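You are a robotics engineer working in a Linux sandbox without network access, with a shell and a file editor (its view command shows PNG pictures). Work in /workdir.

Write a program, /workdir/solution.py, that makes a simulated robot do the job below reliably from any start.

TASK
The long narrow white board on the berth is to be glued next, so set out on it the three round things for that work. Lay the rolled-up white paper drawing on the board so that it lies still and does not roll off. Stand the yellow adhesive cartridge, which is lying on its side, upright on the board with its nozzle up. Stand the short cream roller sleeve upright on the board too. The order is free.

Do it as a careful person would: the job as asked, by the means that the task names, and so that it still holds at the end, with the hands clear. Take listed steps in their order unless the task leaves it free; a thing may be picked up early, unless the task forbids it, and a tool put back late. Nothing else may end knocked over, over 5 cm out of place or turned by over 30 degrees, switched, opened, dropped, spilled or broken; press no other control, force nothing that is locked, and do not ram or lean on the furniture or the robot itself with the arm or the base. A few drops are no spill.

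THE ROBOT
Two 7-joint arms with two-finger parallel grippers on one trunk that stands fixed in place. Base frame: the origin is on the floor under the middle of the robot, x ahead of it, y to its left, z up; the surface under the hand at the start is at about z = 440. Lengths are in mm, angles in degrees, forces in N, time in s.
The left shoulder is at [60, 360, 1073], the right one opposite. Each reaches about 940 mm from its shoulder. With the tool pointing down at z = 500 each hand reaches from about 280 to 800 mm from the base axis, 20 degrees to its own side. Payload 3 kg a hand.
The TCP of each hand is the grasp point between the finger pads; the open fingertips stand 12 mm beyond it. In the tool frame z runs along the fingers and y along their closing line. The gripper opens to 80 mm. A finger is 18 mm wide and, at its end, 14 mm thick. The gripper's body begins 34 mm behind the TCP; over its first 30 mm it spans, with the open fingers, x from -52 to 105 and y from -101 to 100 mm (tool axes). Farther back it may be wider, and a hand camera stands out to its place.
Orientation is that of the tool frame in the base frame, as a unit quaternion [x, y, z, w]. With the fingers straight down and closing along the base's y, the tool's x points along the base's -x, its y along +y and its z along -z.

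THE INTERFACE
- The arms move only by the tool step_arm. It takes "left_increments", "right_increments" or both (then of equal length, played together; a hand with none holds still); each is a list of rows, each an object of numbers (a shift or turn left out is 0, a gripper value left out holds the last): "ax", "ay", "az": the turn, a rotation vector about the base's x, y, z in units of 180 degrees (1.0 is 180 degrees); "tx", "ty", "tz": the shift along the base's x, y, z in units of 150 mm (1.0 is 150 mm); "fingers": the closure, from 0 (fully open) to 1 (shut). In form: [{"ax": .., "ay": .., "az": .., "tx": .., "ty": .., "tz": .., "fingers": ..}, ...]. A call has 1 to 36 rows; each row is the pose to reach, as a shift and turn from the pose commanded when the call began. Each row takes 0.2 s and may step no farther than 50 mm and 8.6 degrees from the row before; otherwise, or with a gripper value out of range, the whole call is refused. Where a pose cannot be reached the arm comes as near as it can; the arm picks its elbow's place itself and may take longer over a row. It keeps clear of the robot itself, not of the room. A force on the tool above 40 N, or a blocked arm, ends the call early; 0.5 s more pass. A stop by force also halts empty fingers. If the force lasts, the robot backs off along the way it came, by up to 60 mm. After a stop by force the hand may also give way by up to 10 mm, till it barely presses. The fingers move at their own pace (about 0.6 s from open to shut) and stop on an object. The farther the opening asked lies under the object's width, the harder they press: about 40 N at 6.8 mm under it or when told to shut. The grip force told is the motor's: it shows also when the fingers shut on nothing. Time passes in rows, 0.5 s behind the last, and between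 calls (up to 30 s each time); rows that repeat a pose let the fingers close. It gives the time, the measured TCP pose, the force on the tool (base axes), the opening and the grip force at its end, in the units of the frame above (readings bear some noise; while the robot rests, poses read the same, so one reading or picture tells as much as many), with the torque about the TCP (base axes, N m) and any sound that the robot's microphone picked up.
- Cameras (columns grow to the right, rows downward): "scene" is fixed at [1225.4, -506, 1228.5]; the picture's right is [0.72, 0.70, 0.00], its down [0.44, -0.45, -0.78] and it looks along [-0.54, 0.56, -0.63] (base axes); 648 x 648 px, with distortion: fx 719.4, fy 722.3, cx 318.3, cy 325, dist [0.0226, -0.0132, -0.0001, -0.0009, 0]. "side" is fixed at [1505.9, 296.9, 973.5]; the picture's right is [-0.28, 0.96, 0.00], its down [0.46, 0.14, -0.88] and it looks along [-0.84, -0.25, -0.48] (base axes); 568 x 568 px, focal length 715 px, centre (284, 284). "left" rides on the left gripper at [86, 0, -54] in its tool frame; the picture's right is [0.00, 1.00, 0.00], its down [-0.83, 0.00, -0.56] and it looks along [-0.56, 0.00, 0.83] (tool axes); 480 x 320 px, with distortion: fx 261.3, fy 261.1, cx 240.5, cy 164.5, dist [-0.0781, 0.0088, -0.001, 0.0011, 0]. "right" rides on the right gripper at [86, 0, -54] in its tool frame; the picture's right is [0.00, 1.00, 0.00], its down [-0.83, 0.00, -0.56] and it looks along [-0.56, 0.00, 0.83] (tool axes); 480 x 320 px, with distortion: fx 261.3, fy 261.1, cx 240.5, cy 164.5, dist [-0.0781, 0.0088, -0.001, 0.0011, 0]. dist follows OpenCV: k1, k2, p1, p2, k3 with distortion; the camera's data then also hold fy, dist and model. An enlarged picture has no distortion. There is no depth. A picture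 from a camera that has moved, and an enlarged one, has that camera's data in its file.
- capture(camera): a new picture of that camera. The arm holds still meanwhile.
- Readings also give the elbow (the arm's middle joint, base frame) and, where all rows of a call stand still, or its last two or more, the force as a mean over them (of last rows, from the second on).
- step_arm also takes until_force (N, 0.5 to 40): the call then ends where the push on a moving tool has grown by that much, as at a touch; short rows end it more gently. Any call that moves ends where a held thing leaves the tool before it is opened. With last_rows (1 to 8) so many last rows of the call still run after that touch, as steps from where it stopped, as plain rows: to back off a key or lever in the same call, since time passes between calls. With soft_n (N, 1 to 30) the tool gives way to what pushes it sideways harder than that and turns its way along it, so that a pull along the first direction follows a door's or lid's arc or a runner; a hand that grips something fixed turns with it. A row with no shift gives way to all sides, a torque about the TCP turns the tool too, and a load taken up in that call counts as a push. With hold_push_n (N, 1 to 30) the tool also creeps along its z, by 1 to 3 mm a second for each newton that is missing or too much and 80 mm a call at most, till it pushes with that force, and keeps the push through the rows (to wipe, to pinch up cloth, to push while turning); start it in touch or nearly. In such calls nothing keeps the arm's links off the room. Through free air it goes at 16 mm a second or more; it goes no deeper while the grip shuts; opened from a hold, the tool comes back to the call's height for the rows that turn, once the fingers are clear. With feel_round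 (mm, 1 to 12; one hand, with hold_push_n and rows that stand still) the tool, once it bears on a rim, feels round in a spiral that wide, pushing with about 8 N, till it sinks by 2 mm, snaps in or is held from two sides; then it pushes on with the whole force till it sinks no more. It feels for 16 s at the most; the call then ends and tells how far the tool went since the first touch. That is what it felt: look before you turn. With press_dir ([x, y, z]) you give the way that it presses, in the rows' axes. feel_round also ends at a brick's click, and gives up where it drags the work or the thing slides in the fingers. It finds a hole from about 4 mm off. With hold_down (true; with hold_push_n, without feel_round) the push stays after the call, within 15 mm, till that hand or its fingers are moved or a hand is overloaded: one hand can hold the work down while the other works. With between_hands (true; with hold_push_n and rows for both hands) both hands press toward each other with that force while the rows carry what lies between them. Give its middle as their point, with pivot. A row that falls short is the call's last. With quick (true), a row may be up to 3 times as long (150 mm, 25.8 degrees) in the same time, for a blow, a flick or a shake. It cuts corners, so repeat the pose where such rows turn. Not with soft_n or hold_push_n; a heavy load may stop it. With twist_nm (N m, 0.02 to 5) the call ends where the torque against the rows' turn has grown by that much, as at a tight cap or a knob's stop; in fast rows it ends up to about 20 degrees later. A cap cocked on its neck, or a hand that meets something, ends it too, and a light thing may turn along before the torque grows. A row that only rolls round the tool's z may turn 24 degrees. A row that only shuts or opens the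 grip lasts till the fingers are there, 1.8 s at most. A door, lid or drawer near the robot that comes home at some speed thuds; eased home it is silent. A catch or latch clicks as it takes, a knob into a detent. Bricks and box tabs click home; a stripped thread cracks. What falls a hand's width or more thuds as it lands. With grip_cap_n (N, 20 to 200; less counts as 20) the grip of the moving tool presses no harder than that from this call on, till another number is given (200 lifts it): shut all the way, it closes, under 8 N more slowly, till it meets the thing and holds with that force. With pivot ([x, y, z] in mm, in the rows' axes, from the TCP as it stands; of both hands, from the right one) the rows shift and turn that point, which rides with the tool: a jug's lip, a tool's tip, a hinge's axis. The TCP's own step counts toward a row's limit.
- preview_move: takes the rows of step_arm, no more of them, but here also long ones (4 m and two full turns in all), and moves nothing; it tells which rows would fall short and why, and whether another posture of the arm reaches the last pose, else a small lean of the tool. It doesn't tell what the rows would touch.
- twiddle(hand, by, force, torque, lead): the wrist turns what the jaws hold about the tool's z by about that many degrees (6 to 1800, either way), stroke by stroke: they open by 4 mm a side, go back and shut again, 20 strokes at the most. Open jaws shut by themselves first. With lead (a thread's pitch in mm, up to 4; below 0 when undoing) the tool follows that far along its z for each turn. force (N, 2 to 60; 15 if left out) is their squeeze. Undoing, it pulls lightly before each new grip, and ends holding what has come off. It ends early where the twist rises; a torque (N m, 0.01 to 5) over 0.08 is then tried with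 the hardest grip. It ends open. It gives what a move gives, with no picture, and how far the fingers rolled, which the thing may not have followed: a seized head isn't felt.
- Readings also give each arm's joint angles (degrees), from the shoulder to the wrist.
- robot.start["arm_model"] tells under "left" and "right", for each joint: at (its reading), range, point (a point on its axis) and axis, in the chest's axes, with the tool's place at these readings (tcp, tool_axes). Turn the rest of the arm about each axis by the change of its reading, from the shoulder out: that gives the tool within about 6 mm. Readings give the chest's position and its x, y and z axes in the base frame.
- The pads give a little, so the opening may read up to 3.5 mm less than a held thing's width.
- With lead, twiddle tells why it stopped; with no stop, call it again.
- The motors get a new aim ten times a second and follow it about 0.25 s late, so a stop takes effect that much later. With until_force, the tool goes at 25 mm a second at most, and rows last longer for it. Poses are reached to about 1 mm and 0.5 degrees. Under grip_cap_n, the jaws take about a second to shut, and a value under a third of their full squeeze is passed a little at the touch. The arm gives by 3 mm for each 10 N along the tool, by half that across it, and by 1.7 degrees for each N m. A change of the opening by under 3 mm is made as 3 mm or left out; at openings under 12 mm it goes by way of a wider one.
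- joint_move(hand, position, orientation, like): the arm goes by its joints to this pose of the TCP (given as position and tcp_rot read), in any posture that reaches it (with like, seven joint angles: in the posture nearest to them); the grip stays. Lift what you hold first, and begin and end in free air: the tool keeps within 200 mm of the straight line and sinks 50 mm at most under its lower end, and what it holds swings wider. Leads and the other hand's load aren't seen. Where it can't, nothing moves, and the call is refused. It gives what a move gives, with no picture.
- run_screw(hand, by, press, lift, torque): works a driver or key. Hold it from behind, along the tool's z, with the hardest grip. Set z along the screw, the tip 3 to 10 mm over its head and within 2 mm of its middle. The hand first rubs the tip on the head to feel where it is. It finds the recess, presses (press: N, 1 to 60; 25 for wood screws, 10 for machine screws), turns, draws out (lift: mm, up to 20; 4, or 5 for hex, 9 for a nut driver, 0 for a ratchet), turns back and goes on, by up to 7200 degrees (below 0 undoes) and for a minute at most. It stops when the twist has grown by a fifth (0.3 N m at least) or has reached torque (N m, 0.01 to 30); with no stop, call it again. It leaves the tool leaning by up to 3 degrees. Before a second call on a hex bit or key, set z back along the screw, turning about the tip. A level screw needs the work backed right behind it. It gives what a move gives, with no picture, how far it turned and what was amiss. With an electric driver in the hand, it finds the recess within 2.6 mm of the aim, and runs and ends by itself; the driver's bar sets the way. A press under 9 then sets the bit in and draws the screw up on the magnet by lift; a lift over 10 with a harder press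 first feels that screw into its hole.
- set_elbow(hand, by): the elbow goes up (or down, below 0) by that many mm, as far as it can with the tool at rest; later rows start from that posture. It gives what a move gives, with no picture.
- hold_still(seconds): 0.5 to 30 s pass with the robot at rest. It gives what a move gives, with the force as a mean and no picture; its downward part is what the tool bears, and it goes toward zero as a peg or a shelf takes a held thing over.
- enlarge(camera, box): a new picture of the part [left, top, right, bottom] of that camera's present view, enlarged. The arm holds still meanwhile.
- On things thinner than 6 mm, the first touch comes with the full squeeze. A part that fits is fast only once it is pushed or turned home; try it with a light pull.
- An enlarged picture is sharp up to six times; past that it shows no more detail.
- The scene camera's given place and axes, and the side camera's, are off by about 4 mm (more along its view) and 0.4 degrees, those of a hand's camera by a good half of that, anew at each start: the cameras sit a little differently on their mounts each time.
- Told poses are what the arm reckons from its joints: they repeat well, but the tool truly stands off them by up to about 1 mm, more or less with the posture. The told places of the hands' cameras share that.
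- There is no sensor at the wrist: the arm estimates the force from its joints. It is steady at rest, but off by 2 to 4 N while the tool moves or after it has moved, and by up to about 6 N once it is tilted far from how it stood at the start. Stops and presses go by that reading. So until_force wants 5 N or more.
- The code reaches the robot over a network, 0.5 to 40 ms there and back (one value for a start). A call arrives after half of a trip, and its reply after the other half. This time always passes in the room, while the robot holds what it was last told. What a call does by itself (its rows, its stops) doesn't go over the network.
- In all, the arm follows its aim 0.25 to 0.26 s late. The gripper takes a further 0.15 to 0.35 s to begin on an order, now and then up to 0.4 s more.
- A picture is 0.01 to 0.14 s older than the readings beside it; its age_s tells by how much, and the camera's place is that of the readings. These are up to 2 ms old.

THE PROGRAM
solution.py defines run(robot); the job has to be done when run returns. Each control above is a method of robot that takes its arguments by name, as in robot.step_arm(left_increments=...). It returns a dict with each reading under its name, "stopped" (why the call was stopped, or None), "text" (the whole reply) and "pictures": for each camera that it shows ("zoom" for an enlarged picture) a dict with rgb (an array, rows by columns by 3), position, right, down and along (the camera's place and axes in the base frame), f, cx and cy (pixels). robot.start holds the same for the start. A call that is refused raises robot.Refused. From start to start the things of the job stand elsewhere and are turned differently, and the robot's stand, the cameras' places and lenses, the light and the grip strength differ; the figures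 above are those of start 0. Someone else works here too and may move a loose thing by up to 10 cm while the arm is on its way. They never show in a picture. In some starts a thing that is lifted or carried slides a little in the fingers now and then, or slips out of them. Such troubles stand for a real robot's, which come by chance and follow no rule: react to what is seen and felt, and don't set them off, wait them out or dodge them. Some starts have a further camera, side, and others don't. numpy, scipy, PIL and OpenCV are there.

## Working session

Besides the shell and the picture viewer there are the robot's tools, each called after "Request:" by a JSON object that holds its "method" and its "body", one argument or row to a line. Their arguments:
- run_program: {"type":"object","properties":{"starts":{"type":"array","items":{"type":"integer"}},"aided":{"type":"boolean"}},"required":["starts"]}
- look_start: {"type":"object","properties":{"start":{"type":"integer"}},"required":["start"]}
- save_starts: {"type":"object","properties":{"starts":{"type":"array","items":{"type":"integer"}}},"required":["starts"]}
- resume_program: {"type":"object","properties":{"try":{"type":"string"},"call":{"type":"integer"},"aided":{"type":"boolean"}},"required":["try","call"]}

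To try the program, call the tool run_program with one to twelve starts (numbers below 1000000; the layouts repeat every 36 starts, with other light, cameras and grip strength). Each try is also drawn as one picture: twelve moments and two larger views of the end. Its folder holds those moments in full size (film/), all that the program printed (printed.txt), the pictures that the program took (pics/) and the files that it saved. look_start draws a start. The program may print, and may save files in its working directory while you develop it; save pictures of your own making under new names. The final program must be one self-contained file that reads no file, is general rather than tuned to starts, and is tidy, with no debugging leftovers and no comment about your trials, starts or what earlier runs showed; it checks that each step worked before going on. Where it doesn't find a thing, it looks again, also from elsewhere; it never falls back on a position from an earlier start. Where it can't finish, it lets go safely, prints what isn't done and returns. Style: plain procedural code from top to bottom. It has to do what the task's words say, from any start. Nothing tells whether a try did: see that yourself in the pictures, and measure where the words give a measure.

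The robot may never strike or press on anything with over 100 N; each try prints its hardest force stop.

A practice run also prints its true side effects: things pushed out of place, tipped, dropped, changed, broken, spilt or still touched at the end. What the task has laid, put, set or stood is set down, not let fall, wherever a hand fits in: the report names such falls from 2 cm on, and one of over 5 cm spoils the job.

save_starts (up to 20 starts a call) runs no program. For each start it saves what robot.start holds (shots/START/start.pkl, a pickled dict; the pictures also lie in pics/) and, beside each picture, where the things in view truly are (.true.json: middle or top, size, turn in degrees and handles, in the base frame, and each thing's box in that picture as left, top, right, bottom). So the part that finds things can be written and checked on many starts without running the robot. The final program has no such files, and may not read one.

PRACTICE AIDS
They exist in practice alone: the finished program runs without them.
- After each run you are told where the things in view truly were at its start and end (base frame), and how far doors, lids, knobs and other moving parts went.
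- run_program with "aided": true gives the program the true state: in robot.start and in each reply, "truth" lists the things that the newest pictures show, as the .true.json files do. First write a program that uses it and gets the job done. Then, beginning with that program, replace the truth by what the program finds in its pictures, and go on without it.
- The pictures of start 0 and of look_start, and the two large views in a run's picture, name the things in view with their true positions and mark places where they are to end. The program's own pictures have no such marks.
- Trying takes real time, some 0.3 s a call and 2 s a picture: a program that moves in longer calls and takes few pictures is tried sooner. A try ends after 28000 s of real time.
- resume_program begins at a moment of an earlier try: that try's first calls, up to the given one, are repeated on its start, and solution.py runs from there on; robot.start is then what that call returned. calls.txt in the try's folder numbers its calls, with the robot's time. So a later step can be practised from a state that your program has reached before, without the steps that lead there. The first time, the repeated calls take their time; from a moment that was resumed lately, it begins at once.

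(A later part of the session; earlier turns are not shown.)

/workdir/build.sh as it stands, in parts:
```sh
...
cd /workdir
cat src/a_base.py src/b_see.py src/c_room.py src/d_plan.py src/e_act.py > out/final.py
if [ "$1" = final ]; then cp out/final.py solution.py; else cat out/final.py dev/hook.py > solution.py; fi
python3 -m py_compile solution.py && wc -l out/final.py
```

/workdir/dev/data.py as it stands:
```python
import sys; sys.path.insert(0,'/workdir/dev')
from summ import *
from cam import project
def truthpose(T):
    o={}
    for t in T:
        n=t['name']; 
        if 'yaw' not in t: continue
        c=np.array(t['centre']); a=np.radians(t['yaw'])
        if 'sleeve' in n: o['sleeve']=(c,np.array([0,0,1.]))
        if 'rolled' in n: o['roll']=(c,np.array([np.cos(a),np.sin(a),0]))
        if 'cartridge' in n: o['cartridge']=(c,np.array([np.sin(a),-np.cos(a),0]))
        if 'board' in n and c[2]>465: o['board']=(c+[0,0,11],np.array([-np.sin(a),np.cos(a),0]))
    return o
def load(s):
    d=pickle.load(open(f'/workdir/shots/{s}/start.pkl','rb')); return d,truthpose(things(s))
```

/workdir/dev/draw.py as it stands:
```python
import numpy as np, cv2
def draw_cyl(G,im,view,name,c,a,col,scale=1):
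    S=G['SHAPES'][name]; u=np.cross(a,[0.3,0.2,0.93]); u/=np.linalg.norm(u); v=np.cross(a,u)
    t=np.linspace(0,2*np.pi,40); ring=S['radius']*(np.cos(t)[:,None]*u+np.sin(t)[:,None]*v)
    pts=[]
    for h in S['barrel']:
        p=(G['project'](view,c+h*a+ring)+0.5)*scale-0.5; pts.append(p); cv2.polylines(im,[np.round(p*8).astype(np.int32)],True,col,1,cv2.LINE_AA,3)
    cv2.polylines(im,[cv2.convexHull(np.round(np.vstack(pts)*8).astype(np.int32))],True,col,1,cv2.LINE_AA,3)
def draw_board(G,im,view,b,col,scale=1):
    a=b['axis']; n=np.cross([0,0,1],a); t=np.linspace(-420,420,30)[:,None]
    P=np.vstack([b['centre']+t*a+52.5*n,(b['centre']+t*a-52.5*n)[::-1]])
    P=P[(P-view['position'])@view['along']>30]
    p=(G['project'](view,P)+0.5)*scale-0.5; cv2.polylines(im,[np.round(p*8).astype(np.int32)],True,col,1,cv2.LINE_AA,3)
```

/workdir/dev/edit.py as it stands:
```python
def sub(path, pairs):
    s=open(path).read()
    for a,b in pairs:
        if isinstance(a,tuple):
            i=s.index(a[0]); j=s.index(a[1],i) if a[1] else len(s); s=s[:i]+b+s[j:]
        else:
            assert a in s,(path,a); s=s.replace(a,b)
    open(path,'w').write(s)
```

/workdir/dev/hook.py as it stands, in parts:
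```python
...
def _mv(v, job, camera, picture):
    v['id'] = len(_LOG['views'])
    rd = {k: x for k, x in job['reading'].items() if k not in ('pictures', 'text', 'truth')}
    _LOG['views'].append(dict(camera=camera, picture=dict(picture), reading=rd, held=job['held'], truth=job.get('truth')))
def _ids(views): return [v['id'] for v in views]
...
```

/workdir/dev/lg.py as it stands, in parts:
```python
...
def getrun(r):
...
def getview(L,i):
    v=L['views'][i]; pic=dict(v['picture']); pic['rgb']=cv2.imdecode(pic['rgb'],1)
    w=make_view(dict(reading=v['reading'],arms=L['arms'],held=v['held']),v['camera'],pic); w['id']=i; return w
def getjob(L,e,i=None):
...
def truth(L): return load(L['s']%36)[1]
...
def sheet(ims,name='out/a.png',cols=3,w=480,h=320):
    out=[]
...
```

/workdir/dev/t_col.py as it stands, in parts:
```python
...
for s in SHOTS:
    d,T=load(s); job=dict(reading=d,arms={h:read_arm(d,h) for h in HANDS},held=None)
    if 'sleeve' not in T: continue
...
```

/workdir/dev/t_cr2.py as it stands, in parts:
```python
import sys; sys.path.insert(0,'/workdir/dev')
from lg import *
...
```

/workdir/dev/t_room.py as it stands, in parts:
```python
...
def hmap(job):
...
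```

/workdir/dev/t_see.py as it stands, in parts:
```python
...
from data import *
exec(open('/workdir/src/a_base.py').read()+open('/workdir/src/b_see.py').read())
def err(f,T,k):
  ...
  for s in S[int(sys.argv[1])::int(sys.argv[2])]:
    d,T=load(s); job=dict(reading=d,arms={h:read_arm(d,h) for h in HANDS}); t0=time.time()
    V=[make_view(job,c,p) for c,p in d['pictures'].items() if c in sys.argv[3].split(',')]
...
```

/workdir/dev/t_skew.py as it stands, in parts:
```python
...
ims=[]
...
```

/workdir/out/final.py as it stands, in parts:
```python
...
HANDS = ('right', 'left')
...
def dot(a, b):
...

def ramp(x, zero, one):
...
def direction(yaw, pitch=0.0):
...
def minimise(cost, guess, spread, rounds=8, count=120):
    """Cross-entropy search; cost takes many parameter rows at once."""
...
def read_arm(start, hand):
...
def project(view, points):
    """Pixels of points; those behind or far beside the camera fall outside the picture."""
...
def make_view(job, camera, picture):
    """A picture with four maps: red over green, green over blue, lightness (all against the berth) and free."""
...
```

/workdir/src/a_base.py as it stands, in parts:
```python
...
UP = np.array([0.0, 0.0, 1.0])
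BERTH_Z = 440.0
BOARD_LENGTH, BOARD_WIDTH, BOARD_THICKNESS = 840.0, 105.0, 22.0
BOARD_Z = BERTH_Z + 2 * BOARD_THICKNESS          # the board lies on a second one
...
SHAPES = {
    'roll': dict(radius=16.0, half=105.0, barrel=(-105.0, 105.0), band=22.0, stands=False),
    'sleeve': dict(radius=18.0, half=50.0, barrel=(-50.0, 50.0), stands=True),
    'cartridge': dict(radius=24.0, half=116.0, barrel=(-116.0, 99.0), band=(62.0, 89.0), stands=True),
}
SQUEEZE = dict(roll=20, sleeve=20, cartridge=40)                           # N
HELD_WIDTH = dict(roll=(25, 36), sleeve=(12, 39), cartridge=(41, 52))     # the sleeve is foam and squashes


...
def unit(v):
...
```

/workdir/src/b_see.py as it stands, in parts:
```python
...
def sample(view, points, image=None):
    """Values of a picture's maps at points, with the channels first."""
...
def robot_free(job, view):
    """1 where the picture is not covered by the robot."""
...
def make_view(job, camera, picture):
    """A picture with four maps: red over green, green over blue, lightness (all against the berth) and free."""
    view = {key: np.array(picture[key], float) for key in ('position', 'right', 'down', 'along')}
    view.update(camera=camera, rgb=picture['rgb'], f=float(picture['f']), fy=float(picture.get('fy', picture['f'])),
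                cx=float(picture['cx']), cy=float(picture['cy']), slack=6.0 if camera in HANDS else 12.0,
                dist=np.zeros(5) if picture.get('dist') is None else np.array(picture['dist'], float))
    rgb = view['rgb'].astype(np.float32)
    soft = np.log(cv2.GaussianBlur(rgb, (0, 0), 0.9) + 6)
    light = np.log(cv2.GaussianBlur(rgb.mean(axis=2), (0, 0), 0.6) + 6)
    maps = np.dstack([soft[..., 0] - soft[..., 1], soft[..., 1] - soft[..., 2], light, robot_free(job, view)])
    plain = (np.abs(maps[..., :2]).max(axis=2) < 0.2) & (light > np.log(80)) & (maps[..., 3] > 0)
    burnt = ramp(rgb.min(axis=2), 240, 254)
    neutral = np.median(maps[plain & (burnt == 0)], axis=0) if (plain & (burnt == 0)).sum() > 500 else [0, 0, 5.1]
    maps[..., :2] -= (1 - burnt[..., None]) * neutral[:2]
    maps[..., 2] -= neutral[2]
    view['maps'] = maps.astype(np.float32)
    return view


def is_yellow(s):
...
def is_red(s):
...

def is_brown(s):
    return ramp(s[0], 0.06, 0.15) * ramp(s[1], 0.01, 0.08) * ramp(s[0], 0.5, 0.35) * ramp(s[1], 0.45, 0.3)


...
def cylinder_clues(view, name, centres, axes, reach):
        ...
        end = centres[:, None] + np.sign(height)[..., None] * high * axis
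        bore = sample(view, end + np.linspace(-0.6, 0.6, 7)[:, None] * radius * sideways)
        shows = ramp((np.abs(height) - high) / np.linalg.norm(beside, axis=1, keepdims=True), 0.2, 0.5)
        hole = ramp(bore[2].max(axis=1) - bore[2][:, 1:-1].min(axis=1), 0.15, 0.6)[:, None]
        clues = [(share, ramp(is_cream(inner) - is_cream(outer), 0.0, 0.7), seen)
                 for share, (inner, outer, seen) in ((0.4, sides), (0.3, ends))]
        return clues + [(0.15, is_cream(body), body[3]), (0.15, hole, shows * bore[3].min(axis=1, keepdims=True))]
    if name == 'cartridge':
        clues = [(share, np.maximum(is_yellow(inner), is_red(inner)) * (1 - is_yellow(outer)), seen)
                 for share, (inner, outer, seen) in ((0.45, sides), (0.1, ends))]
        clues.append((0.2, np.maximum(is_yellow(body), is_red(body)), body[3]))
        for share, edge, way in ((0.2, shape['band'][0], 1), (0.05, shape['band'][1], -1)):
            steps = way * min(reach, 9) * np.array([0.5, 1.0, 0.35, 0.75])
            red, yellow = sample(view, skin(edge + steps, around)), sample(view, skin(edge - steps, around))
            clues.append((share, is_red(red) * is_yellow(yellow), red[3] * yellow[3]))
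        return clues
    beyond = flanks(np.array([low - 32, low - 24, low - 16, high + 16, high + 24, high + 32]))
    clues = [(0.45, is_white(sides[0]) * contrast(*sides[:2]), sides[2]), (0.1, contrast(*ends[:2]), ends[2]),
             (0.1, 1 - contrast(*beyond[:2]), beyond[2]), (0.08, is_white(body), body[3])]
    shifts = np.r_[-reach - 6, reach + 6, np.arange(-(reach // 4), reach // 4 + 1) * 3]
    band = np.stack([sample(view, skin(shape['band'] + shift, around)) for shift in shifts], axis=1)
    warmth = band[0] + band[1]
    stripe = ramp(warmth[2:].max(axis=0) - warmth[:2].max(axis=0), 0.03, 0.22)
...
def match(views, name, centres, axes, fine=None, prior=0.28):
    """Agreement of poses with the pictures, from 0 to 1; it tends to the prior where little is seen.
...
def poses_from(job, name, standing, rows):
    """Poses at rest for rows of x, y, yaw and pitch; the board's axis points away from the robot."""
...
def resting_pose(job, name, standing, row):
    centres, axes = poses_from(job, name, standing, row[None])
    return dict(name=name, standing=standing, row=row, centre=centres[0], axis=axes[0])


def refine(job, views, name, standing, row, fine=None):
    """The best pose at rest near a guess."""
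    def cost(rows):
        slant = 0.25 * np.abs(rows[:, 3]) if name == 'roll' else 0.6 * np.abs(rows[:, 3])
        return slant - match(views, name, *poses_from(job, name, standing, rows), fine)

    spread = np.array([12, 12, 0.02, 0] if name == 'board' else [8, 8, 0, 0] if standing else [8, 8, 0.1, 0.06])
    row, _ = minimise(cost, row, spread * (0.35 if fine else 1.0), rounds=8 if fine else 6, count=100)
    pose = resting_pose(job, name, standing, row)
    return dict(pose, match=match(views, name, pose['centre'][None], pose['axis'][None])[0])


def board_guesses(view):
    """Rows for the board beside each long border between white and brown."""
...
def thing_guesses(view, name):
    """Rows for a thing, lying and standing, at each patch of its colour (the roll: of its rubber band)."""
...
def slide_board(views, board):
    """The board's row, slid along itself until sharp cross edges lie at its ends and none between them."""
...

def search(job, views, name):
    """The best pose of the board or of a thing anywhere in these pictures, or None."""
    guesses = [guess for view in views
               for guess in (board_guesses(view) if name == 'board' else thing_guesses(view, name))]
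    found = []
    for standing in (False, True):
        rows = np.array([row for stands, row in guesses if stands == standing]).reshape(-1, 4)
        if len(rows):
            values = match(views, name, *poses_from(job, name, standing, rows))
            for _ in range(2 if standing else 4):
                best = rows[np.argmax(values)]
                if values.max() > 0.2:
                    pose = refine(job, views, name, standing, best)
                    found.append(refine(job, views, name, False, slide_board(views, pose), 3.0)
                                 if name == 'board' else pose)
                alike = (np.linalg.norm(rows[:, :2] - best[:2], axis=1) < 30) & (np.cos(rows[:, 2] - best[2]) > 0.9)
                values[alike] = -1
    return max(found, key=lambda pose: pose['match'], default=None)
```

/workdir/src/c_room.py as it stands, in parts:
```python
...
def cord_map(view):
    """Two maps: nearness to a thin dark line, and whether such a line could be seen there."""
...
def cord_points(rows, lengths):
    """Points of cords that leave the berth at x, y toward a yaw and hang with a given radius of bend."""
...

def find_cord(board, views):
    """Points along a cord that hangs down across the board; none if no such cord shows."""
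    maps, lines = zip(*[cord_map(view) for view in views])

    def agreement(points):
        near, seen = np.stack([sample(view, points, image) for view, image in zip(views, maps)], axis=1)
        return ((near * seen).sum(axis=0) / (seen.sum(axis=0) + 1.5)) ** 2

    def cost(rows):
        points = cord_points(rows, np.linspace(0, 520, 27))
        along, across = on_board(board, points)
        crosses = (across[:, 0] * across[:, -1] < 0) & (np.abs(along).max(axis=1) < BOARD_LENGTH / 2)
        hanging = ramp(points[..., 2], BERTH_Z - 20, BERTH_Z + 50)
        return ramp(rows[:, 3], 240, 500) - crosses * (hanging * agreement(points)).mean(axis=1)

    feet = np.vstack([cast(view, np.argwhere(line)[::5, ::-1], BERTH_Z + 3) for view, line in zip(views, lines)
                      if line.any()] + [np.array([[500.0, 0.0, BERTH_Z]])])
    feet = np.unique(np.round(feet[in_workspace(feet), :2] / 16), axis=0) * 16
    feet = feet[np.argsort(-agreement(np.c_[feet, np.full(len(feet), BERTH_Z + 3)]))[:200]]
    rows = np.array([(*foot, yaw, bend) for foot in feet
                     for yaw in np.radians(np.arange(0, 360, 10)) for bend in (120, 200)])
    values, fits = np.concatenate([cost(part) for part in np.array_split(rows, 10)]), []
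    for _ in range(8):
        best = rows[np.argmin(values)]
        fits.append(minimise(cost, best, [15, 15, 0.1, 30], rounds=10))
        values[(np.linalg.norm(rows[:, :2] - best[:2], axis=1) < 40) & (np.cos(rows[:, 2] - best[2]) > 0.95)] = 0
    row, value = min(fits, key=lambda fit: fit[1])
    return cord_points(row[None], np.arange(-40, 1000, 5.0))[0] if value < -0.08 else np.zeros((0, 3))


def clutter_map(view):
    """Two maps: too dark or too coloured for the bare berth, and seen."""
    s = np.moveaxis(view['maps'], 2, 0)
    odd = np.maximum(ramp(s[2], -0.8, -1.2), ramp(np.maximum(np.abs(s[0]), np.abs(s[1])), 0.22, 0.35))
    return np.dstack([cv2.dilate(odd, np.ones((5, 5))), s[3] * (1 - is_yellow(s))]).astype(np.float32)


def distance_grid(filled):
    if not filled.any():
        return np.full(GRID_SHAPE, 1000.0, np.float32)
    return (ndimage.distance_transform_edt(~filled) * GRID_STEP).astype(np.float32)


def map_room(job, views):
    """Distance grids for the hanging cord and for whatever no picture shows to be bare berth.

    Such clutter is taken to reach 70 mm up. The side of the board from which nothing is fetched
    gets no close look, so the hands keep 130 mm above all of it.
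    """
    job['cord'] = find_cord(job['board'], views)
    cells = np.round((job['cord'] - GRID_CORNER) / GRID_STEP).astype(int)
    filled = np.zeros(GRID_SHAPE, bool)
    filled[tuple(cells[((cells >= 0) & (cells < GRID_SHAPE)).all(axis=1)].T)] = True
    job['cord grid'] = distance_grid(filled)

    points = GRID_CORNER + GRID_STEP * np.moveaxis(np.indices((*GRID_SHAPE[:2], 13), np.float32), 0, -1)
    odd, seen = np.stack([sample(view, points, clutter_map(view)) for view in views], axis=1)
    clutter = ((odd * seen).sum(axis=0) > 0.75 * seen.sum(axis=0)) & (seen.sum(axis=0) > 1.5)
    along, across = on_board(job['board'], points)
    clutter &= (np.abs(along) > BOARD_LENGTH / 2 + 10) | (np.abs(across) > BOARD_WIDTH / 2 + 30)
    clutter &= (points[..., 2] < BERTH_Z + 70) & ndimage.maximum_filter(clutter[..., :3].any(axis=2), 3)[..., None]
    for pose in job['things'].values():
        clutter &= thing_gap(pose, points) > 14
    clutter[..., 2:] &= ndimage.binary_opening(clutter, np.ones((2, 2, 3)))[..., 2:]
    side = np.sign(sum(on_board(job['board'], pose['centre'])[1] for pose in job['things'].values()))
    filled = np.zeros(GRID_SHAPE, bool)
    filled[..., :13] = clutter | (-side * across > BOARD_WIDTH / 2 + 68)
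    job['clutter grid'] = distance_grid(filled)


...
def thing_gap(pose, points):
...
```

View /workdir/out/a.png

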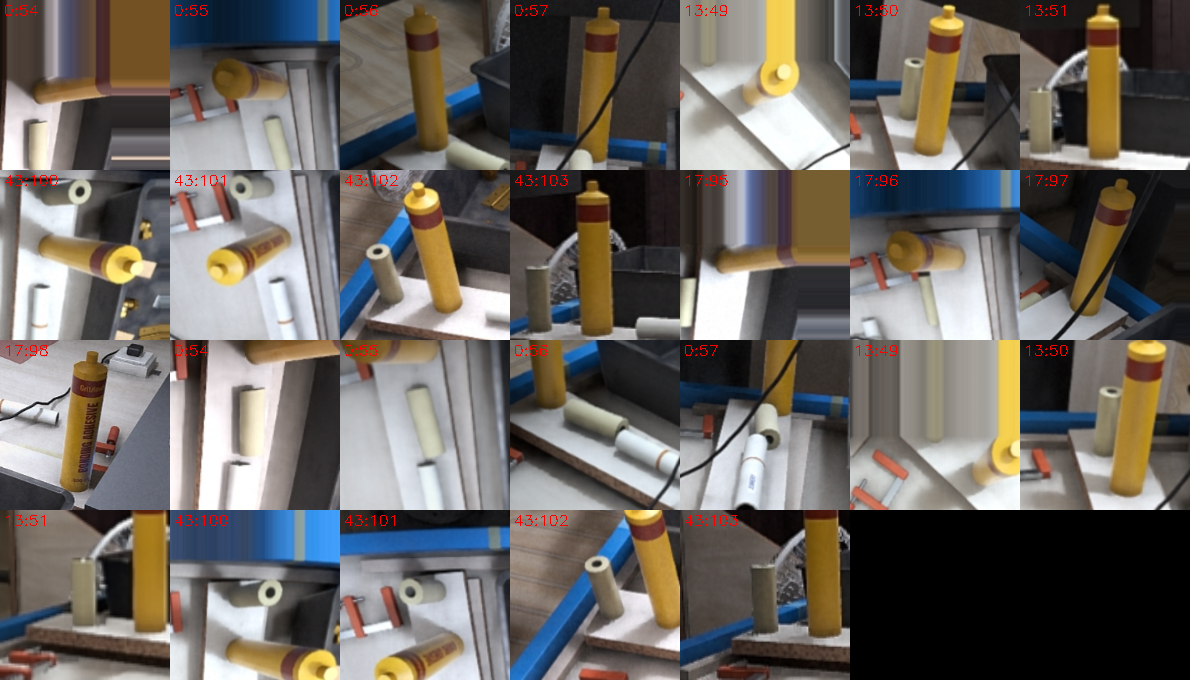

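```bash
cd /workdir && cat > /tmp/e1.py <<'EOF'
import sys; sys.path.insert(0,'/workdir/dev')
from edit import sub
sub('src/b_see.py',[
("""    maps = np.dstack([soft[..., 0] - soft[..., 1], soft[..., 1] - soft[..., 2], light, robot_free(job, view)])
    plain = (np.abs(maps[..., :2]).max(axis=2) < 0.2) & (light > np.log(80)) & (maps[..., 3] > 0)
""","""    maps = np.dstack([soft[..., 0] - soft[..., 1], soft[..., 1] - soft[..., 2], light, robot_free(job, view)])
    plain = (np.abs(maps[..., :2]).max(axis=2) < 0.2) & (light > np.log(80)) & (maps[..., 3] > 0)
    maps[..., :2] *= 1 + 1.2 * ramp(np.exp(light) - 6, 185, 245)[..., None]        # bright colours come out paler
"""),
("""    rgb = view['rgb'].astype(np.float32)
""","""    view['position'] += job['camera shifts'].get(camera, 0.0)
    rgb = view['rgb'].astype(np.float32)
"""),
("""        clues = [(share, np.maximum(is_yellow(inner), is_red(inner)) * (1 - is_yellow(outer)), seen)
                 for share, (inner, outer, seen) in ((0.45, sides), (0.1, ends))]
        clues.append((0.2, np.maximum(is_yellow(body), is_red(body)), body[3]))
""","""        side_on = ramp(np.arctan2(np.linalg.norm(beside, axis=1, keepdims=True), np.abs(height)), 0.45, 0.8)
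        clues = [(share, np.maximum(is_yellow(inner), is_red(inner)) * (1 - is_yellow(outer)), seen * shows)
                 for share, (inner, outer, seen), shows in      # the glossy barrel pales when seen along its length
                 ((0.45, sides, side_on), (0.1, ends, side_on), (0.9, ends, faces_us * (1 - side_on)))]
        clues.append((0.2, np.maximum(is_yellow(body), is_red(body)), body[3] * side_on))
"""),
("clues.append((share, is_red(red) * is_yellow(yellow), red[3] * yellow[3]))","clues.append((share, is_red(red) * is_yellow(yellow), red[3] * yellow[3] * side_on))"),
])
sub('dev/lg.py',[("arms=L['arms'],held=v['held'])","arms=L['arms'],held=v['held'],**{'camera shifts':v.get('shifts',{})})")])
for f in ('dev/t_col.py','dev/t_skew.py'): sub(f,[("held=None)","held=None,**{'camera shifts':{}})")])
sub('dev/t_see.py',[("for h in HANDS}); t0","for h in HANDS},**{'camera shifts':{}}); t0")])
sub('dev/hook.py',[("held=job['held'], truth","held=job['held'], shifts=dict(job['camera shifts']), truth")])
EOF
python3 /tmp/e1.py && python3 dev/t_cr2.py
```

```text
0 54 right cart [-13. -21.] m0.41 0.52/0.2 0.22/0.2 0.00/0.0 0.43/0.3 1.00/0.1 0.00/0.0
0 55 left  cart [ 1. -1.] m0.79 0.00/0.0 0.00/0.0 1.00/0.5 0.00/0.0 0.00/0.0 0.00/0.0
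0 56 scene cart [ 2. -9.] m0.76 1.00/1.0 0.93/1.0 0.00/0.0 0.98/1.0 0.75/1.0 0.25/1.0
0 57 side  cart [2. 5.] m0.74 0.92/1.0 0.55/1.0 0.00/0.0 0.84/1.0 1.00/1.0 0.77/1.0
13 50 scene cart [ 4. -1.] m0.78 0.99/1.0 0.78/1.0 0.00/0.0 0.85/1.0 1.00/1.0 0.71/1.0
13 51 side  cart [-1. -2.] m0.73 0.94/1.0 0.55/1.0 0.00/0.0 0.85/1.0 1.00/1.0 0.33/1.0
43 100 right cart [-5. -2.] m0.53 0.13/0.3 0.58/0.3 0.96/0.3 0.43/0.3 0.20/0.3 0.18/0.3
43 101 left  cart [ 1. -4.] m0.79 0.00/0.0 0.00/0.0 1.00/0.5 0.00/0.0 0.00/0.0 0.00/0.0
43 102 scene cart [15. -5.] m0.77 0.96/1.0 0.85/1.0 0.00/0.0 0.83/1.0 0.93/1.0 0.92/1.0
43 103 side  cart [1. 6.] m0.79 1.00/1.0 0.81/1.0 0.00/0.0 1.00/1.0 1.00/1.0 0.34/1.0
17 95 right cart [ -4. -19.] m0.33 0.55/0.2 0.22/0.3 0.00/0.0 0.44/0.3 0.00/0.3 0.00/0.0
17 96 left  cart [0. 0.] m0.79 0.00/0.0 0.00/0.0 1.00/0.5 0.00/0.0 0.00/0.0 0.00/0.0
17 97 scene cart [-5. -8.] m0.69 0.87/1.0 0.83/1.0 0.00/0.0 0.86/1.0 0.70/1.0 0.44/1.0
17 98 side  cart [-2.  3.] m0.66 0.70/1.0 0.68/1.0 0.00/0.0 0.72/1.0 0.97/1.0 0.95/1.0
0 54 right slee [-4. -3.] m0.86 1.00/1.0 0.94/1.0 1.00/1.0 0.00/0.0
0 55 left  slee [ 2. -4.] m0.70 0.81/1.0 0.74/1.0 0.81/1.0 0.00/0.0
0 56 scene slee [ -6. -11.] m0.78 0.99/1.0 0.84/1.0 0.84/1.0 1.00/1.0
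0 57 side  slee [5. 2.] m0.62 0.69/1.0 0.71/1.0 0.52/1.0 1.00/1.0
13 49 left  slee [-0. -5.] m0.55 0.00/0.0 0.97/0.4 0.59/0.3 0.00/0.0
13 50 scene slee [ 5. -5.] m0.82 0.99/1.0 0.98/1.0 1.00/1.0 1.00/0.8
13 51 side  slee [-1. -5.] m0.79 1.00/1.0 0.94/1.0 0.98/1.0 0.00/0.0
43 100 right slee [ 0. -1.] m0.66 0.62/1.0 0.82/1.0 0.57/1.0 1.00/1.0
43 101 left  slee [-3. -6.] m0.48 0.42/1.0 0.55/1.0 0.20/1.0 1.00/1.0
43 102 scene slee [16. -9.] m0.79 0.97/1.0 0.93/1.0 0.83/1.0 1.00/1.0
43 103 side  slee [1. 5.] m0.76 0.97/1.0 0.89/1.0 0.92/1.0 0.00/0.0
```

```bash
cd /workdir && cat > /tmp/e1.py <<'EOF'
import sys; sys.path.insert(0,'/workdir/dev')
from edit import sub
sub('src/b_see.py',[
(("        side_on = ramp(np.arctan2","        for share, edge, way in"),
"""        def side_on(along):                      # the glossy barrel pales where it is seen along its length
            return ramp(np.arctan2(np.linalg.norm(beside, axis=1, keepdims=True), np.abs(height - along)), 0.45, 0.8)

        clues = [(share, np.maximum(is_yellow(inner), is_red(inner)) * (1 - is_yellow(outer)), seen * shows)
                 for share, (inner, outer, seen), shows in ((0.45, sides, side_on(np.tile(stations, 2))),
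                                                            (0.1, ends, side_on(ends_at)),
                                                            (0.9, ends, faces_us * (1 - side_on(ends_at))))]
        clues.append((0.2, np.maximum(is_yellow(body), is_red(body)), body[3] * side_on(np.repeat(stations[::3], 3))))
"""),
("yellow[3] * side_on))","yellow[3] * side_on(edge)))"),
(("def search(job, views, name):",None),
'''def search(job, views, name):
    """The likely poses of the board or of a thing anywhere in these pictures."""
    guesses = [guess for view in views
               for guess in (board_guesses(view) if name == 'board' else thing_guesses(view, name))]
    found = []
    for standing in (False, True):
        rows = np.array([row for stands, row in guesses if stands == standing]).reshape(-1, 4)
        if len(rows):
            values = match(views, name, *poses_from(job, name, standing, rows))
            for _ in range(2 if standing else 4):
                best = rows[np.argmax(values)]
                if values.max() > 0.2:
                    pose = refine(job, views, name, standing, best)
                    found.append(refine(job, views, name, False, slide_board(views, pose), 3.0)
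                                 if name == 'board' else pose)
                alike = (np.linalg.norm(rows[:, :2] - best[:2], axis=1) < 30) & (np.cos(rows[:, 2] - best[2]) > 0.9)
                values[alike] = -1
    return found


def camera_shift(job, view):
    """By how much a fixed camera must sit aside, for its picture to agree with what is known."""
    across = np.array([view['right'], view['down']])

    def cost(rows):
        values = [match([view], pose['name'], pose['centre'] - rows @ across, np.tile(pose['axis'], (len(rows), 1)), 5.0)
                  for pose in [job['board'], *job['things'].values()]]
        return 0.004 * np.linalg.norm(rows, axis=1) - sum(values)

    return minimise(cost, [0, 0], [12, 12], rounds=6)[0] @ across


'''),
])
EOF
python3 /tmp/e1.py && python3 dev/t_cr2.py | grep cart; cat dev/t_survey.py
```

```text
0 54 right cart [-16. -18.] m0.46 0.60/0.2 0.13/0.1 0.00/0.0 0.56/0.3 1.00/0.2 0.00/0.0
0 55 left  cart [ 1. -1.] m0.79 0.00/0.0 0.00/0.0 1.00/0.5 0.00/0.0 0.00/0.0 0.00/0.0
0 56 scene cart [ 2. -9.] m0.76 1.00/1.0 0.93/1.0 0.00/0.0 0.98/1.0 0.75/1.0 0.25/1.0
0 57 side  cart [2. 5.] m0.74 0.92/1.0 0.55/1.0 0.00/0.0 0.84/1.0 1.00/1.0 0.77/1.0
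13 50 scene cart [ 4. -1.] m0.78 0.99/1.0 0.78/1.0 0.00/0.0 0.85/1.0 1.00/1.0 0.71/1.0
13 51 side  cart [-1. -2.] m0.73 0.94/1.0 0.55/1.0 0.00/0.0 0.85/1.0 1.00/1.0 0.33/1.0
43 100 right cart [-6. -2.] m0.46 0.26/0.3 0.93/0.4 0.96/0.2 0.60/0.3 0.21/0.5 0.19/0.6
43 101 left  cart [ 1. -6.] m0.69 0.57/0.1 1.00/0.1 1.00/0.4 0.74/0.1 0.00/0.1 0.06/0.2
43 102 scene cart [15. -5.] m0.77 0.96/1.0 0.85/1.0 0.00/0.0 0.83/1.0 0.93/1.0 0.92/1.0
43 103 side  cart [1. 6.] m0.79 1.00/1.0 0.81/1.0 0.00/0.0 1.00/1.0 1.00/1.0 0.34/1.0
17 95 right cart [-12. -22.] m0.34 0.37/0.2 0.10/0.1 0.00/0.0 0.57/0.2 0.28/0.3 0.51/0.2
17 96 left  cart [0. 0.] m0.79 0.00/0.0 0.00/0.0 1.00/0.5 0.00/0.0 0.00/0.0 0.00/0.0
17 97 scene cart [-5. -8.] m0.69 0.87/1.0 0.83/1.0 0.00/0.0 0.86/1.0 0.70/1.0 0.44/1.0
17 98 side  cart [-2.  3.] m0.66 0.70/1.0 0.68/1.0 0.00/0.0 0.72/1.0 0.97/1.0 0.95/1.0
import sys; sys.path.insert(0,'/workdir/dev')
from lg import *
from t_see import err
import t_room
ims=[]
for p in sorted(glob.glob('runs/'+sys.argv[1]+'_*'),key=lambda p:int(p.split('start')[1])):
    L=getrun(os.path.basename(p)); T=truth(L); st=[e for e in L['events'] if e['kind']=='stock']
    for e in st[:2]:
        c=e['cord']; cs='none'
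        if c is not None and len(c):
            b=dict(centre=T['board'][0],axis=T['board'][1]); al,ac=on_board(b,c); o=np.argsort(ac)
            cs=' '.join('%4.0f/%3.0f'%(np.interp(y,ac[o],al[o]),np.interp(y,ac[o],c[o,2])) for y in (-150,0,100))
        print(f"{L['s']:3d}",err(e['board'],T,'board'),*['| '+err(e['things'].get(k),T,k) for k in SHAPES],cs)
    e=st[-1]; job=getjob(L,e); map_room(job,[getview(L,i) for i in e['views']]); im=t_room.hmap(job); cv2.putText(im,str(L['s']),(5,20),0,0.6,(0,0,0),2); ims.append(im)
sheet(ims,cols=3,w=480,h=292)
```

```bash
cd /workdir && cat > dev/t_wall.py <<'EOF'
import sys; sys.path.insert(0,'/workdir/dev')
from lg import *
ims=[]
for s,cam in((17,'scene'),(18,'side')):
    d,T=load(s); job=dict(reading=d,arms={h:read_arm(d,h) for h in HANDS},held=None,**{'camera shifts':{}})
    v=make_view(job,cam,d['pictures'][cam]); im=(255*(v['rgb']/255.)**0.6).astype(np.uint8).copy()
    for x in range(200,1000,200):
        for y in range(-900,1,100):
            u=project(v,np.array([[x,y,440.]]))[0]; cv2.circle(im,(int(u[0]),int(u[1])),2,(255,0,0),-1)
            if x==400: cv2.putText(im,str(y),(int(u[0]),int(u[1])),0,0.35,(255,255,0),1)
    ims.append(im)
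sheet(ims,cols=2,w=600,h=600)
EOF
python3 dev/t_wall.py
```

```text
(no output)
```

View /workdir/out/a.png

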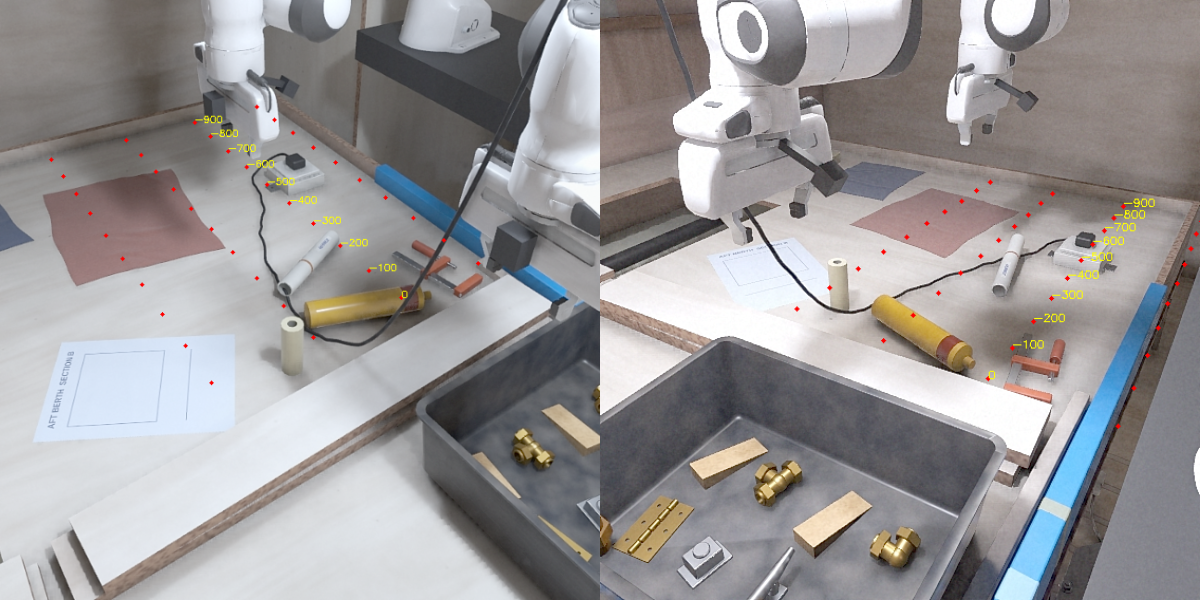

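```bash
cd /workdir && cat > /tmp/e2.py <<'EOF'
import sys; sys.path.insert(0,'/workdir/dev')
from edit import sub
sub('src/a_base.py',[
("""HELD_WIDTH = dict(roll=(25, 36), sleeve=(12, 39), cartridge=(41, 52))     # the sleeve is foam and squashes
""","""SHUT_TO = dict(roll=0.0, sleeve=29.0, cartridge=0.0)                       # the sleeve is foam and squashes
HELD_WIDTH = dict(roll=(25, 36), sleeve=(22, 39), cartridge=(41, 52))
""")])
sub('src/b_see.py',[
("return dict(name=name, standing=standing, row=row, centre=centres[0], axis=axes[0])","return dict(name=name, standing=standing, row=row, centre=centres[0], axis=axes[0], lost=False, views=[])"),
("return dict(pose, match=match(","return dict(pose, views=views, match=match("),
])
sub('src/c_room.py',[
("def clutter_map(view):",'''def caught_end(centre, axis, views):
    """The way to that end of the roll where a cord runs into it on one side and out on the other; else zeros."""
    half, radius, across = SHAPES['roll']['half'], SHAPES['roll']['radius'], unit(np.cross(UP, axis))
    angles, stations = np.r_[np.zeros(25), np.linspace(0, 1.5, 12)], np.minimum(np.arange(37) / 24, 1) * half
    evidence = []
    for end in (axis, -axis):
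        rings = np.array([centre - 10 * UP + stations[:, None] * end + distance
                          * (np.cos(angles)[:, None] * side * across + np.sin(angles)[:, None] * end)
                          for side in (-1, 1) for distance in (radius + 14, radius + 26)])
        near, seen = np.stack([sample(view, rings, cord_map(view)[0]) for view in views], axis=1)
        hit = ramp((near * seen).max(axis=2), 0.75, 0.97)
        weight = np.maximum(hit, seen.mean(axis=2) ** 2)
        evidence.append(((hit * weight).sum(axis=0) / (weight.sum(axis=0) + 0.3)).min())
    caught_end.evidence = evidence
    return axis * np.sign(evidence[0] - evidence[1]) * (max(evidence) > 0.45)


def clutter_map(view):'''),
])
EOF
python3 /tmp/e2.py; cat > dev/t_caught.py <<'EOF'
import sys; sys.path.insert(0,'/workdir/dev')
from lg import *
out={}
for s in sorted(SHOTS,key=lambda s:(s%36,s)):
    d,T=load(s); job=dict(reading=d,arms={h:read_arm(d,h) for h in HANDS},held=None,**{'camera shifts':{}})
    V=[make_view(job,c,p) for c,p in d['pictures'].items() if c!='left']; c,a=T['roll']; a=a*np.sign(a[0])
    r=caught_end(c,a,V); out.setdefault(s%36,[]).append('%.2f/%.2f'%tuple(caught_end.evidence)+('*' if r.any() else ' '))
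for k in range(0,36,2): print(*['%2d%s %-36s'%(j,'C' if j in(0,4,8,15,17,18,20,23,29) else ' ',' '.join(out[j])) for j in(k,k+1)])
for p in sorted(glob.glob('runs/009_*')):
    L=getrun(os.path.basename(p)); e=[e for e in L['events'] if e['kind']=='stock'][-1]; V=[getview(L,i) for i in e['views']]; q=e['things']['roll']
    r=caught_end(q['centre'],q['axis']*np.sign(q['axis'][0]),V); print(L['s'],np.round(caught_end.evidence,2),end='; ')
EOF
python3 dev/t_caught.py
```

```text
 0C 0.43/0.00  0.89/0.12* 0.31/0.05       1  0.00/0.00  0.00/0.00                
 2  0.53/0.00* 0.04/0.00                  3  0.00/0.00  0.40/0.25                
 4C 0.48/0.00* 0.61/0.00*                 5  0.70/0.00* 0.75/0.00*               
 6  0.00/0.00  0.00/0.07                  7  0.43/0.00  0.91/0.00* 0.87/0.00*    
 8C 0.26/0.00  0.68/0.00*                 9  0.00/0.07  0.00/0.00                
10  0.00/0.00  0.00/0.57*                11  0.00/0.00  0.00/0.00                
12  0.43/0.00  0.00/0.00                 13  0.00/0.00  0.00/0.37  0.34/0.41     
14  0.18/0.00  0.15/0.19                 15C 0.91/0.00* 0.30/0.00                
16  0.00/0.00  0.00/0.00                 17C 0.37/0.00  0.00/0.00                
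18C 0.86/0.00* 0.60/0.00*                19  0.00/0.00  0.00/0.00                
20C 0.91/0.00* 0.24/0.00                 21  0.00/0.00  0.00/0.00                
22  0.43/0.00  0.86/0.00*                23C 0.66/0.00* 0.59/0.00*               
24  0.80/0.00* 0.25/0.00                 25  0.00/0.00  0.00/0.00                
26  0.00/0.00  0.00/0.00                 27  0.73/0.00* 0.25/0.00                
28  0.91/0.00* 0.84/0.00*                29C 0.30/0.00  0.09/0.00                
30  0.43/0.00  0.00/0.22  0.00/0.00      31  0.25/0.18  0.25/0.21  0.13/0.33     
32  0.00/0.00  0.00/0.15                 33  0.00/0.00  0.00/0.00                
34  0.00/0.00  0.00/0.00                 35  0.41/0.00  0.00/0.00                
0 [0.92 0.  ]; 11 [0. 0.]; 13 [0.05 0.  ]; 14 [0. 0.]; 17 [0.57 0.  ]; 32 [0. 0.]; 34 [0.   0.04]; 43 [0.93 0.  ]; 7 [0.7 0. ]; 9 [0. 0.]; 
```

```bash
cd /workdir && cat > /tmp/e2.py <<'EOF'
import sys; sys.path.insert(0,'/workdir/dev')
from edit import sub
sub('src/c_room.py',[
(("def caught_end(","def clutter_map(view):"),'''def caught_end(job, pose):
    """The level direction toward that end of the roll at which the cord may run into it; else zeros."""
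    gaps = thing_gap(pose, job['cord'])
    if gaps.min(initial=np.inf) > 16:
        return np.zeros(3)
    return unit(pose['axis'] * [1, 1, 0]) * np.sign(dot(job['cord'][np.argmin(gaps)] - pose['centre'], pose['axis']))


'''),
("def find_cord(board, views):\n    \"\"\"Points along a cord that hangs down across the board; none if no such cord shows.\"\"\"",
'''def trail_points(foot, yaw, rows, lengths):
    """Points of cords that lie on the berth, from a foot on. A row holds a turn and five shifts to the side."""
    aside = rows[:, 1:] @ np.array([np.interp(lengths, np.linspace(0, lengths[-1], 5), one) for one in np.eye(5)])
    way = direction(yaw + rows[:, :1])
    return foot + lengths[:, None] * way + aside[..., None] * np.cross(UP, way)


def find_cord(board, views):
    """Points along a cord that hangs down across the board and trails on over the berth; none if none shows."""'''),
("""    return cord_points(row[None], np.arange(-40, 1000, 5.0))[0] if value < -0.08 else np.zeros((0, 3))
""","""    if value > -0.08:
        return np.zeros((0, 3))
    hanging = cord_points(row[None], np.arange(0, 1000, 5.0))[0]

    def trail_cost(rows):
        points = trail_points(hanging[0], row[2] + np.pi, rows, np.linspace(0, 480, 49))
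        return (np.diff(rows[:, 1:], 2) ** 2).sum(axis=1) / 40000 - agreement(points).mean(axis=1)

    rows = np.array([[turned, shift, 0, 0, 0, 0] for turned in np.radians(np.arange(-70, 71, 2)) for shift in (-15, 0, 15)])
    trail, _ = minimise(trail_cost, rows[np.argmin(trail_cost(rows))], [0.03] + [12] * 5, rounds=10)
    return np.vstack([trail_points(hanging[0], row[2] + np.pi, trail[None], np.arange(0, 481, 5.0))[0, ::-1], hanging])
"""),
])
sub('src/b_see.py',[(", lost=False, views=[])",", lost=False)"),("return dict(pose, views=views, match=match(","return dict(pose, match=match(")])
EOF
python3 /tmp/e2.py; cat > dev/t_caught.py <<'EOF'
import sys; sys.path.insert(0,'/workdir/dev')
from lg import *
out={}; ims=[]
def show(v,cord,tag):
    im=v['rgb'].copy()
    for p in project(v,cord[::3]): cv2.circle(im,(int(p[0]),int(p[1])),1,(255,0,255),-1)
    cv2.putText(im,tag,(3,25),0,0.9,(255,0,0),2); return im
for p in sorted(glob.glob('runs/009_*')):
    L=getrun(os.path.basename(p)); e=[e for e in L['events'] if e['kind']=='stock'][-1]; V=[getview(L,i) for i in e['views']]; q=e['things']['roll']
    cord=find_cord(e['board'],V); print(L['s'],'%.0f'%thing_gap(q,cord).min(),end='; '); ims.append(show(V[0],cord,str(L['s'])))
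print(); sheet(ims,cols=4,w=330,h=220)
for s in sorted(SHOTS,key=lambda s:(s%36,s)):
    d,T=load(s); job=dict(reading=d,arms={h:read_arm(d,h) for h in HANDS},held=None,**{'camera shifts':{}})
    V=[make_view(job,c,p) for c,p in d['pictures'].items()]; c,a=T['roll']
    cord=find_cord(dict(centre=T['board'][0],axis=T['board'][1]),V); out.setdefault(s%36,[]).append('%4.0f'%thing_gap(dict(name='roll',centre=c,axis=a),cord).min(initial=999))
for k in range(0,36,4): print(*['%2d%s %-18s'%(j,'C' if j in(0,4,8,15,17,18,20,23,29) else ' ',' '.join(out[j])) for j in range(k,k+4)])
EOF
python3 dev/t_caught.py
```

```text
0 5; 11 63; 13 166; 14 65; 17 19; 32 83; 34 106; 43 -3; 7 -3; 9 232; 
 0C    7    7    7      1   115  104           2     5   -0           3   134  136         
 4C    6    7           5     5    6           6    55   59           7    -3   -3   -3    
 8C    9    8           9   224  228          10    97  102          11    67   77         
12    25   31          13   169  168  166     14    64   67          15C    7    7         
16    45   73          17C    5   71          18C    7    7          19    68   71         
20C    8    7          21   160  161          22     3    1          23C    9    7         
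24    16   26          25   150  108          26    55   50          27    35   41         
28     4    4          29C    2    2          30    77  116   80     31   125  148  140    
32    82  110          33   104  100          34   107  137          35    -3   64         
```

View /workdir/out/a.png

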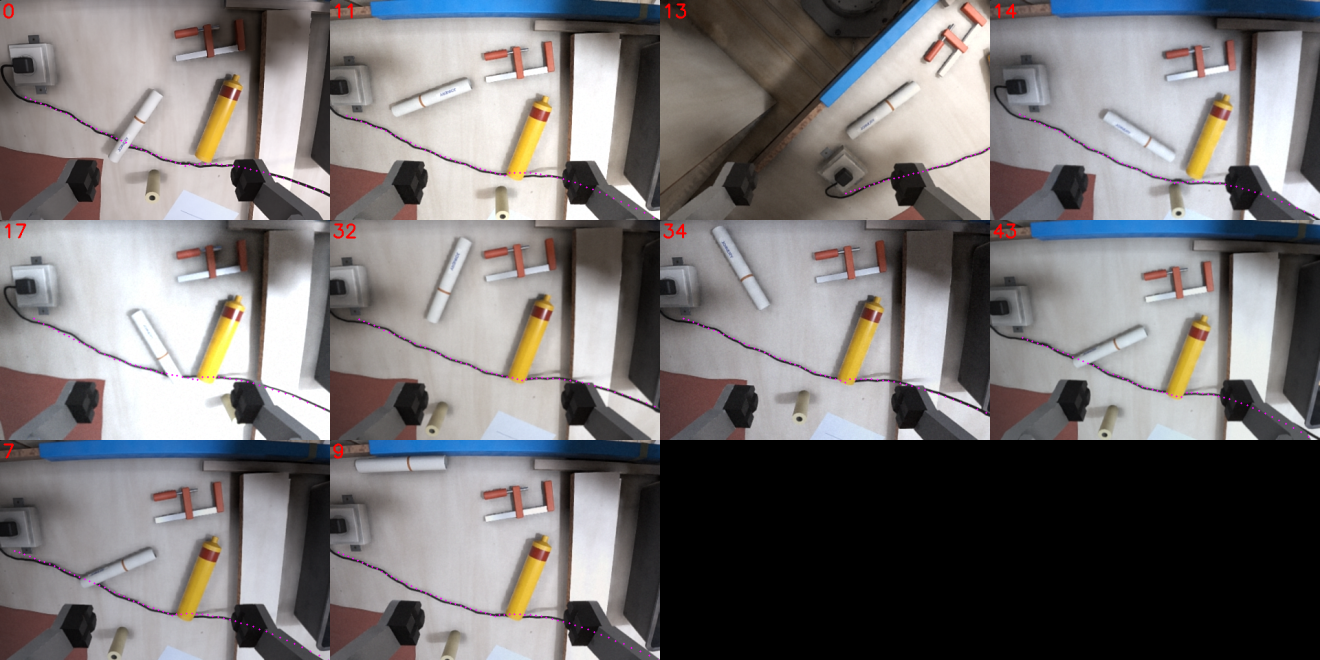

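```bash
cd /workdir && cat > /tmp/e2.py <<'EOF'
import sys; sys.path.insert(0,'/workdir/dev')
from edit import sub
sub('src/c_room.py',[
("""    gaps = thing_gap(pose, job['cord'])
    if gaps.min(initial=np.inf) > 16:
        return np.zeros(3)
    return unit(pose['axis'] * [1, 1, 0]) * np.sign(dot(job['cord'][np.argmin(gaps)] - pose['centre'], pose['axis']))
""","""    trail, axis = job['cord'][job['cord'][:, 2] < BERTH_Z + 30], unit(pose['axis'] * [1, 1, 0])
    gaps = thing_gap(dict(pose, axis=axis), np.c_[trail[:, :2], np.full(len(trail), pose['centre'][2])])
    if pose['name'] != 'roll' or gaps.min(initial=np.inf) > 18:
        return np.zeros(3)
    return axis * np.sign(dot(trail[np.argmin(gaps)] - pose['centre'], axis))
"""),
("def distance_grid(filled):",'''def in_rail(views, points):
    """Which points lie in or behind the low rail at the berth's edge, which shows by the blue tape on its top."""
    top = points[:, :, 0] * [1, 1, 0] + (BERTH_Z + RAIL_HEIGHT) * UP
    samples = np.stack([sample(view, top) for view in views], axis=1)
    blue, seen = (is_blue(samples) * samples[3]).sum(axis=0), samples[3].sum(axis=0)
    tape = top[(blue > 0.7 * seen) & (seen > 1.5)]
    if len(tape) < 20:
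        return np.zeros(points.shape[:-1], bool)
    middle = tape.mean(axis=0)
    normal = np.linalg.svd(tape - middle, full_matrices=False)[2][1]
    in_rail.dbg = (len(tape), middle, normal)
    return (dot(points - middle, normal * np.sign(dot(normal, middle))) < 15) & (points[..., 2] < BERTH_Z + RAIL_HEIGHT)


def distance_grid(filled):'''),
("filled[..., :13] = clutter | (","filled[..., :13] = clutter | in_rail(views, points) | ("),
])
sub('src/a_base.py',[("BERTH_Z = 440.0\n","BERTH_Z, RAIL_HEIGHT = 440.0, 60.0\n")])
sub('src/b_see.py',[("def is_brown(s):",'''def is_blue(s):
    return ramp(s[0], -0.25, -0.45) * ramp(s[1], -0.1, -0.25)


def is_brown(s):''')])
EOF
python3 /tmp/e2.py; cat > dev/t_rail.py <<'EOF'
import sys; sys.path.insert(0,'/workdir/dev')
from lg import *
import t_room
ims=[]
for p in sorted(glob.glob('runs/009_*')):
    L=getrun(os.path.basename(p)); e=[e for e in L['events'] if e['kind']=='stock'][-1]; V=[getview(L,i) for i in e['views']]; job=getjob(L,e)
    in_rail.dbg=None; map_room(job,V); T=truth(L)
    if in_rail.dbg:
        n,m,nr=in_rail.dbg; nr=nr*np.sign(nr@m); print(L['s'],n,np.round(m),'dir %.1f'%np.degrees(np.arctan2(nr[1],nr[0])),'board-mid %.0f'%((T['board'][0]-m)@nr))
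    else: print(L['s'],'none')
    im=t_room.hmap(job); cv2.putText(im,str(L['s']),(5,20),0,0.6,(0,0,0),2); ims.append(im)
sheet(ims,cols=4,w=330,h=200)
EOF
python3 dev/t_rail.py
```

```text
0 23 [303.  50. 500.] dir -32.2 board-mid 220
11 86 [406. 211. 500.] dir -45.4 board-mid 260
13 22 [348.  -2. 500.] dir 38.6 board-mid 410
14 80 [234.  76. 500.] dir 0.8 board-mid 467
17 none
32 54 [ 203. -208.  500.] dir 3.6 board-mid 468
34 none
43 none
7 77 [239. -71. 500.] dir 1.5 board-mid 466
9 239 [458. 200. 500.] dir -36.6 board-mid 232
```

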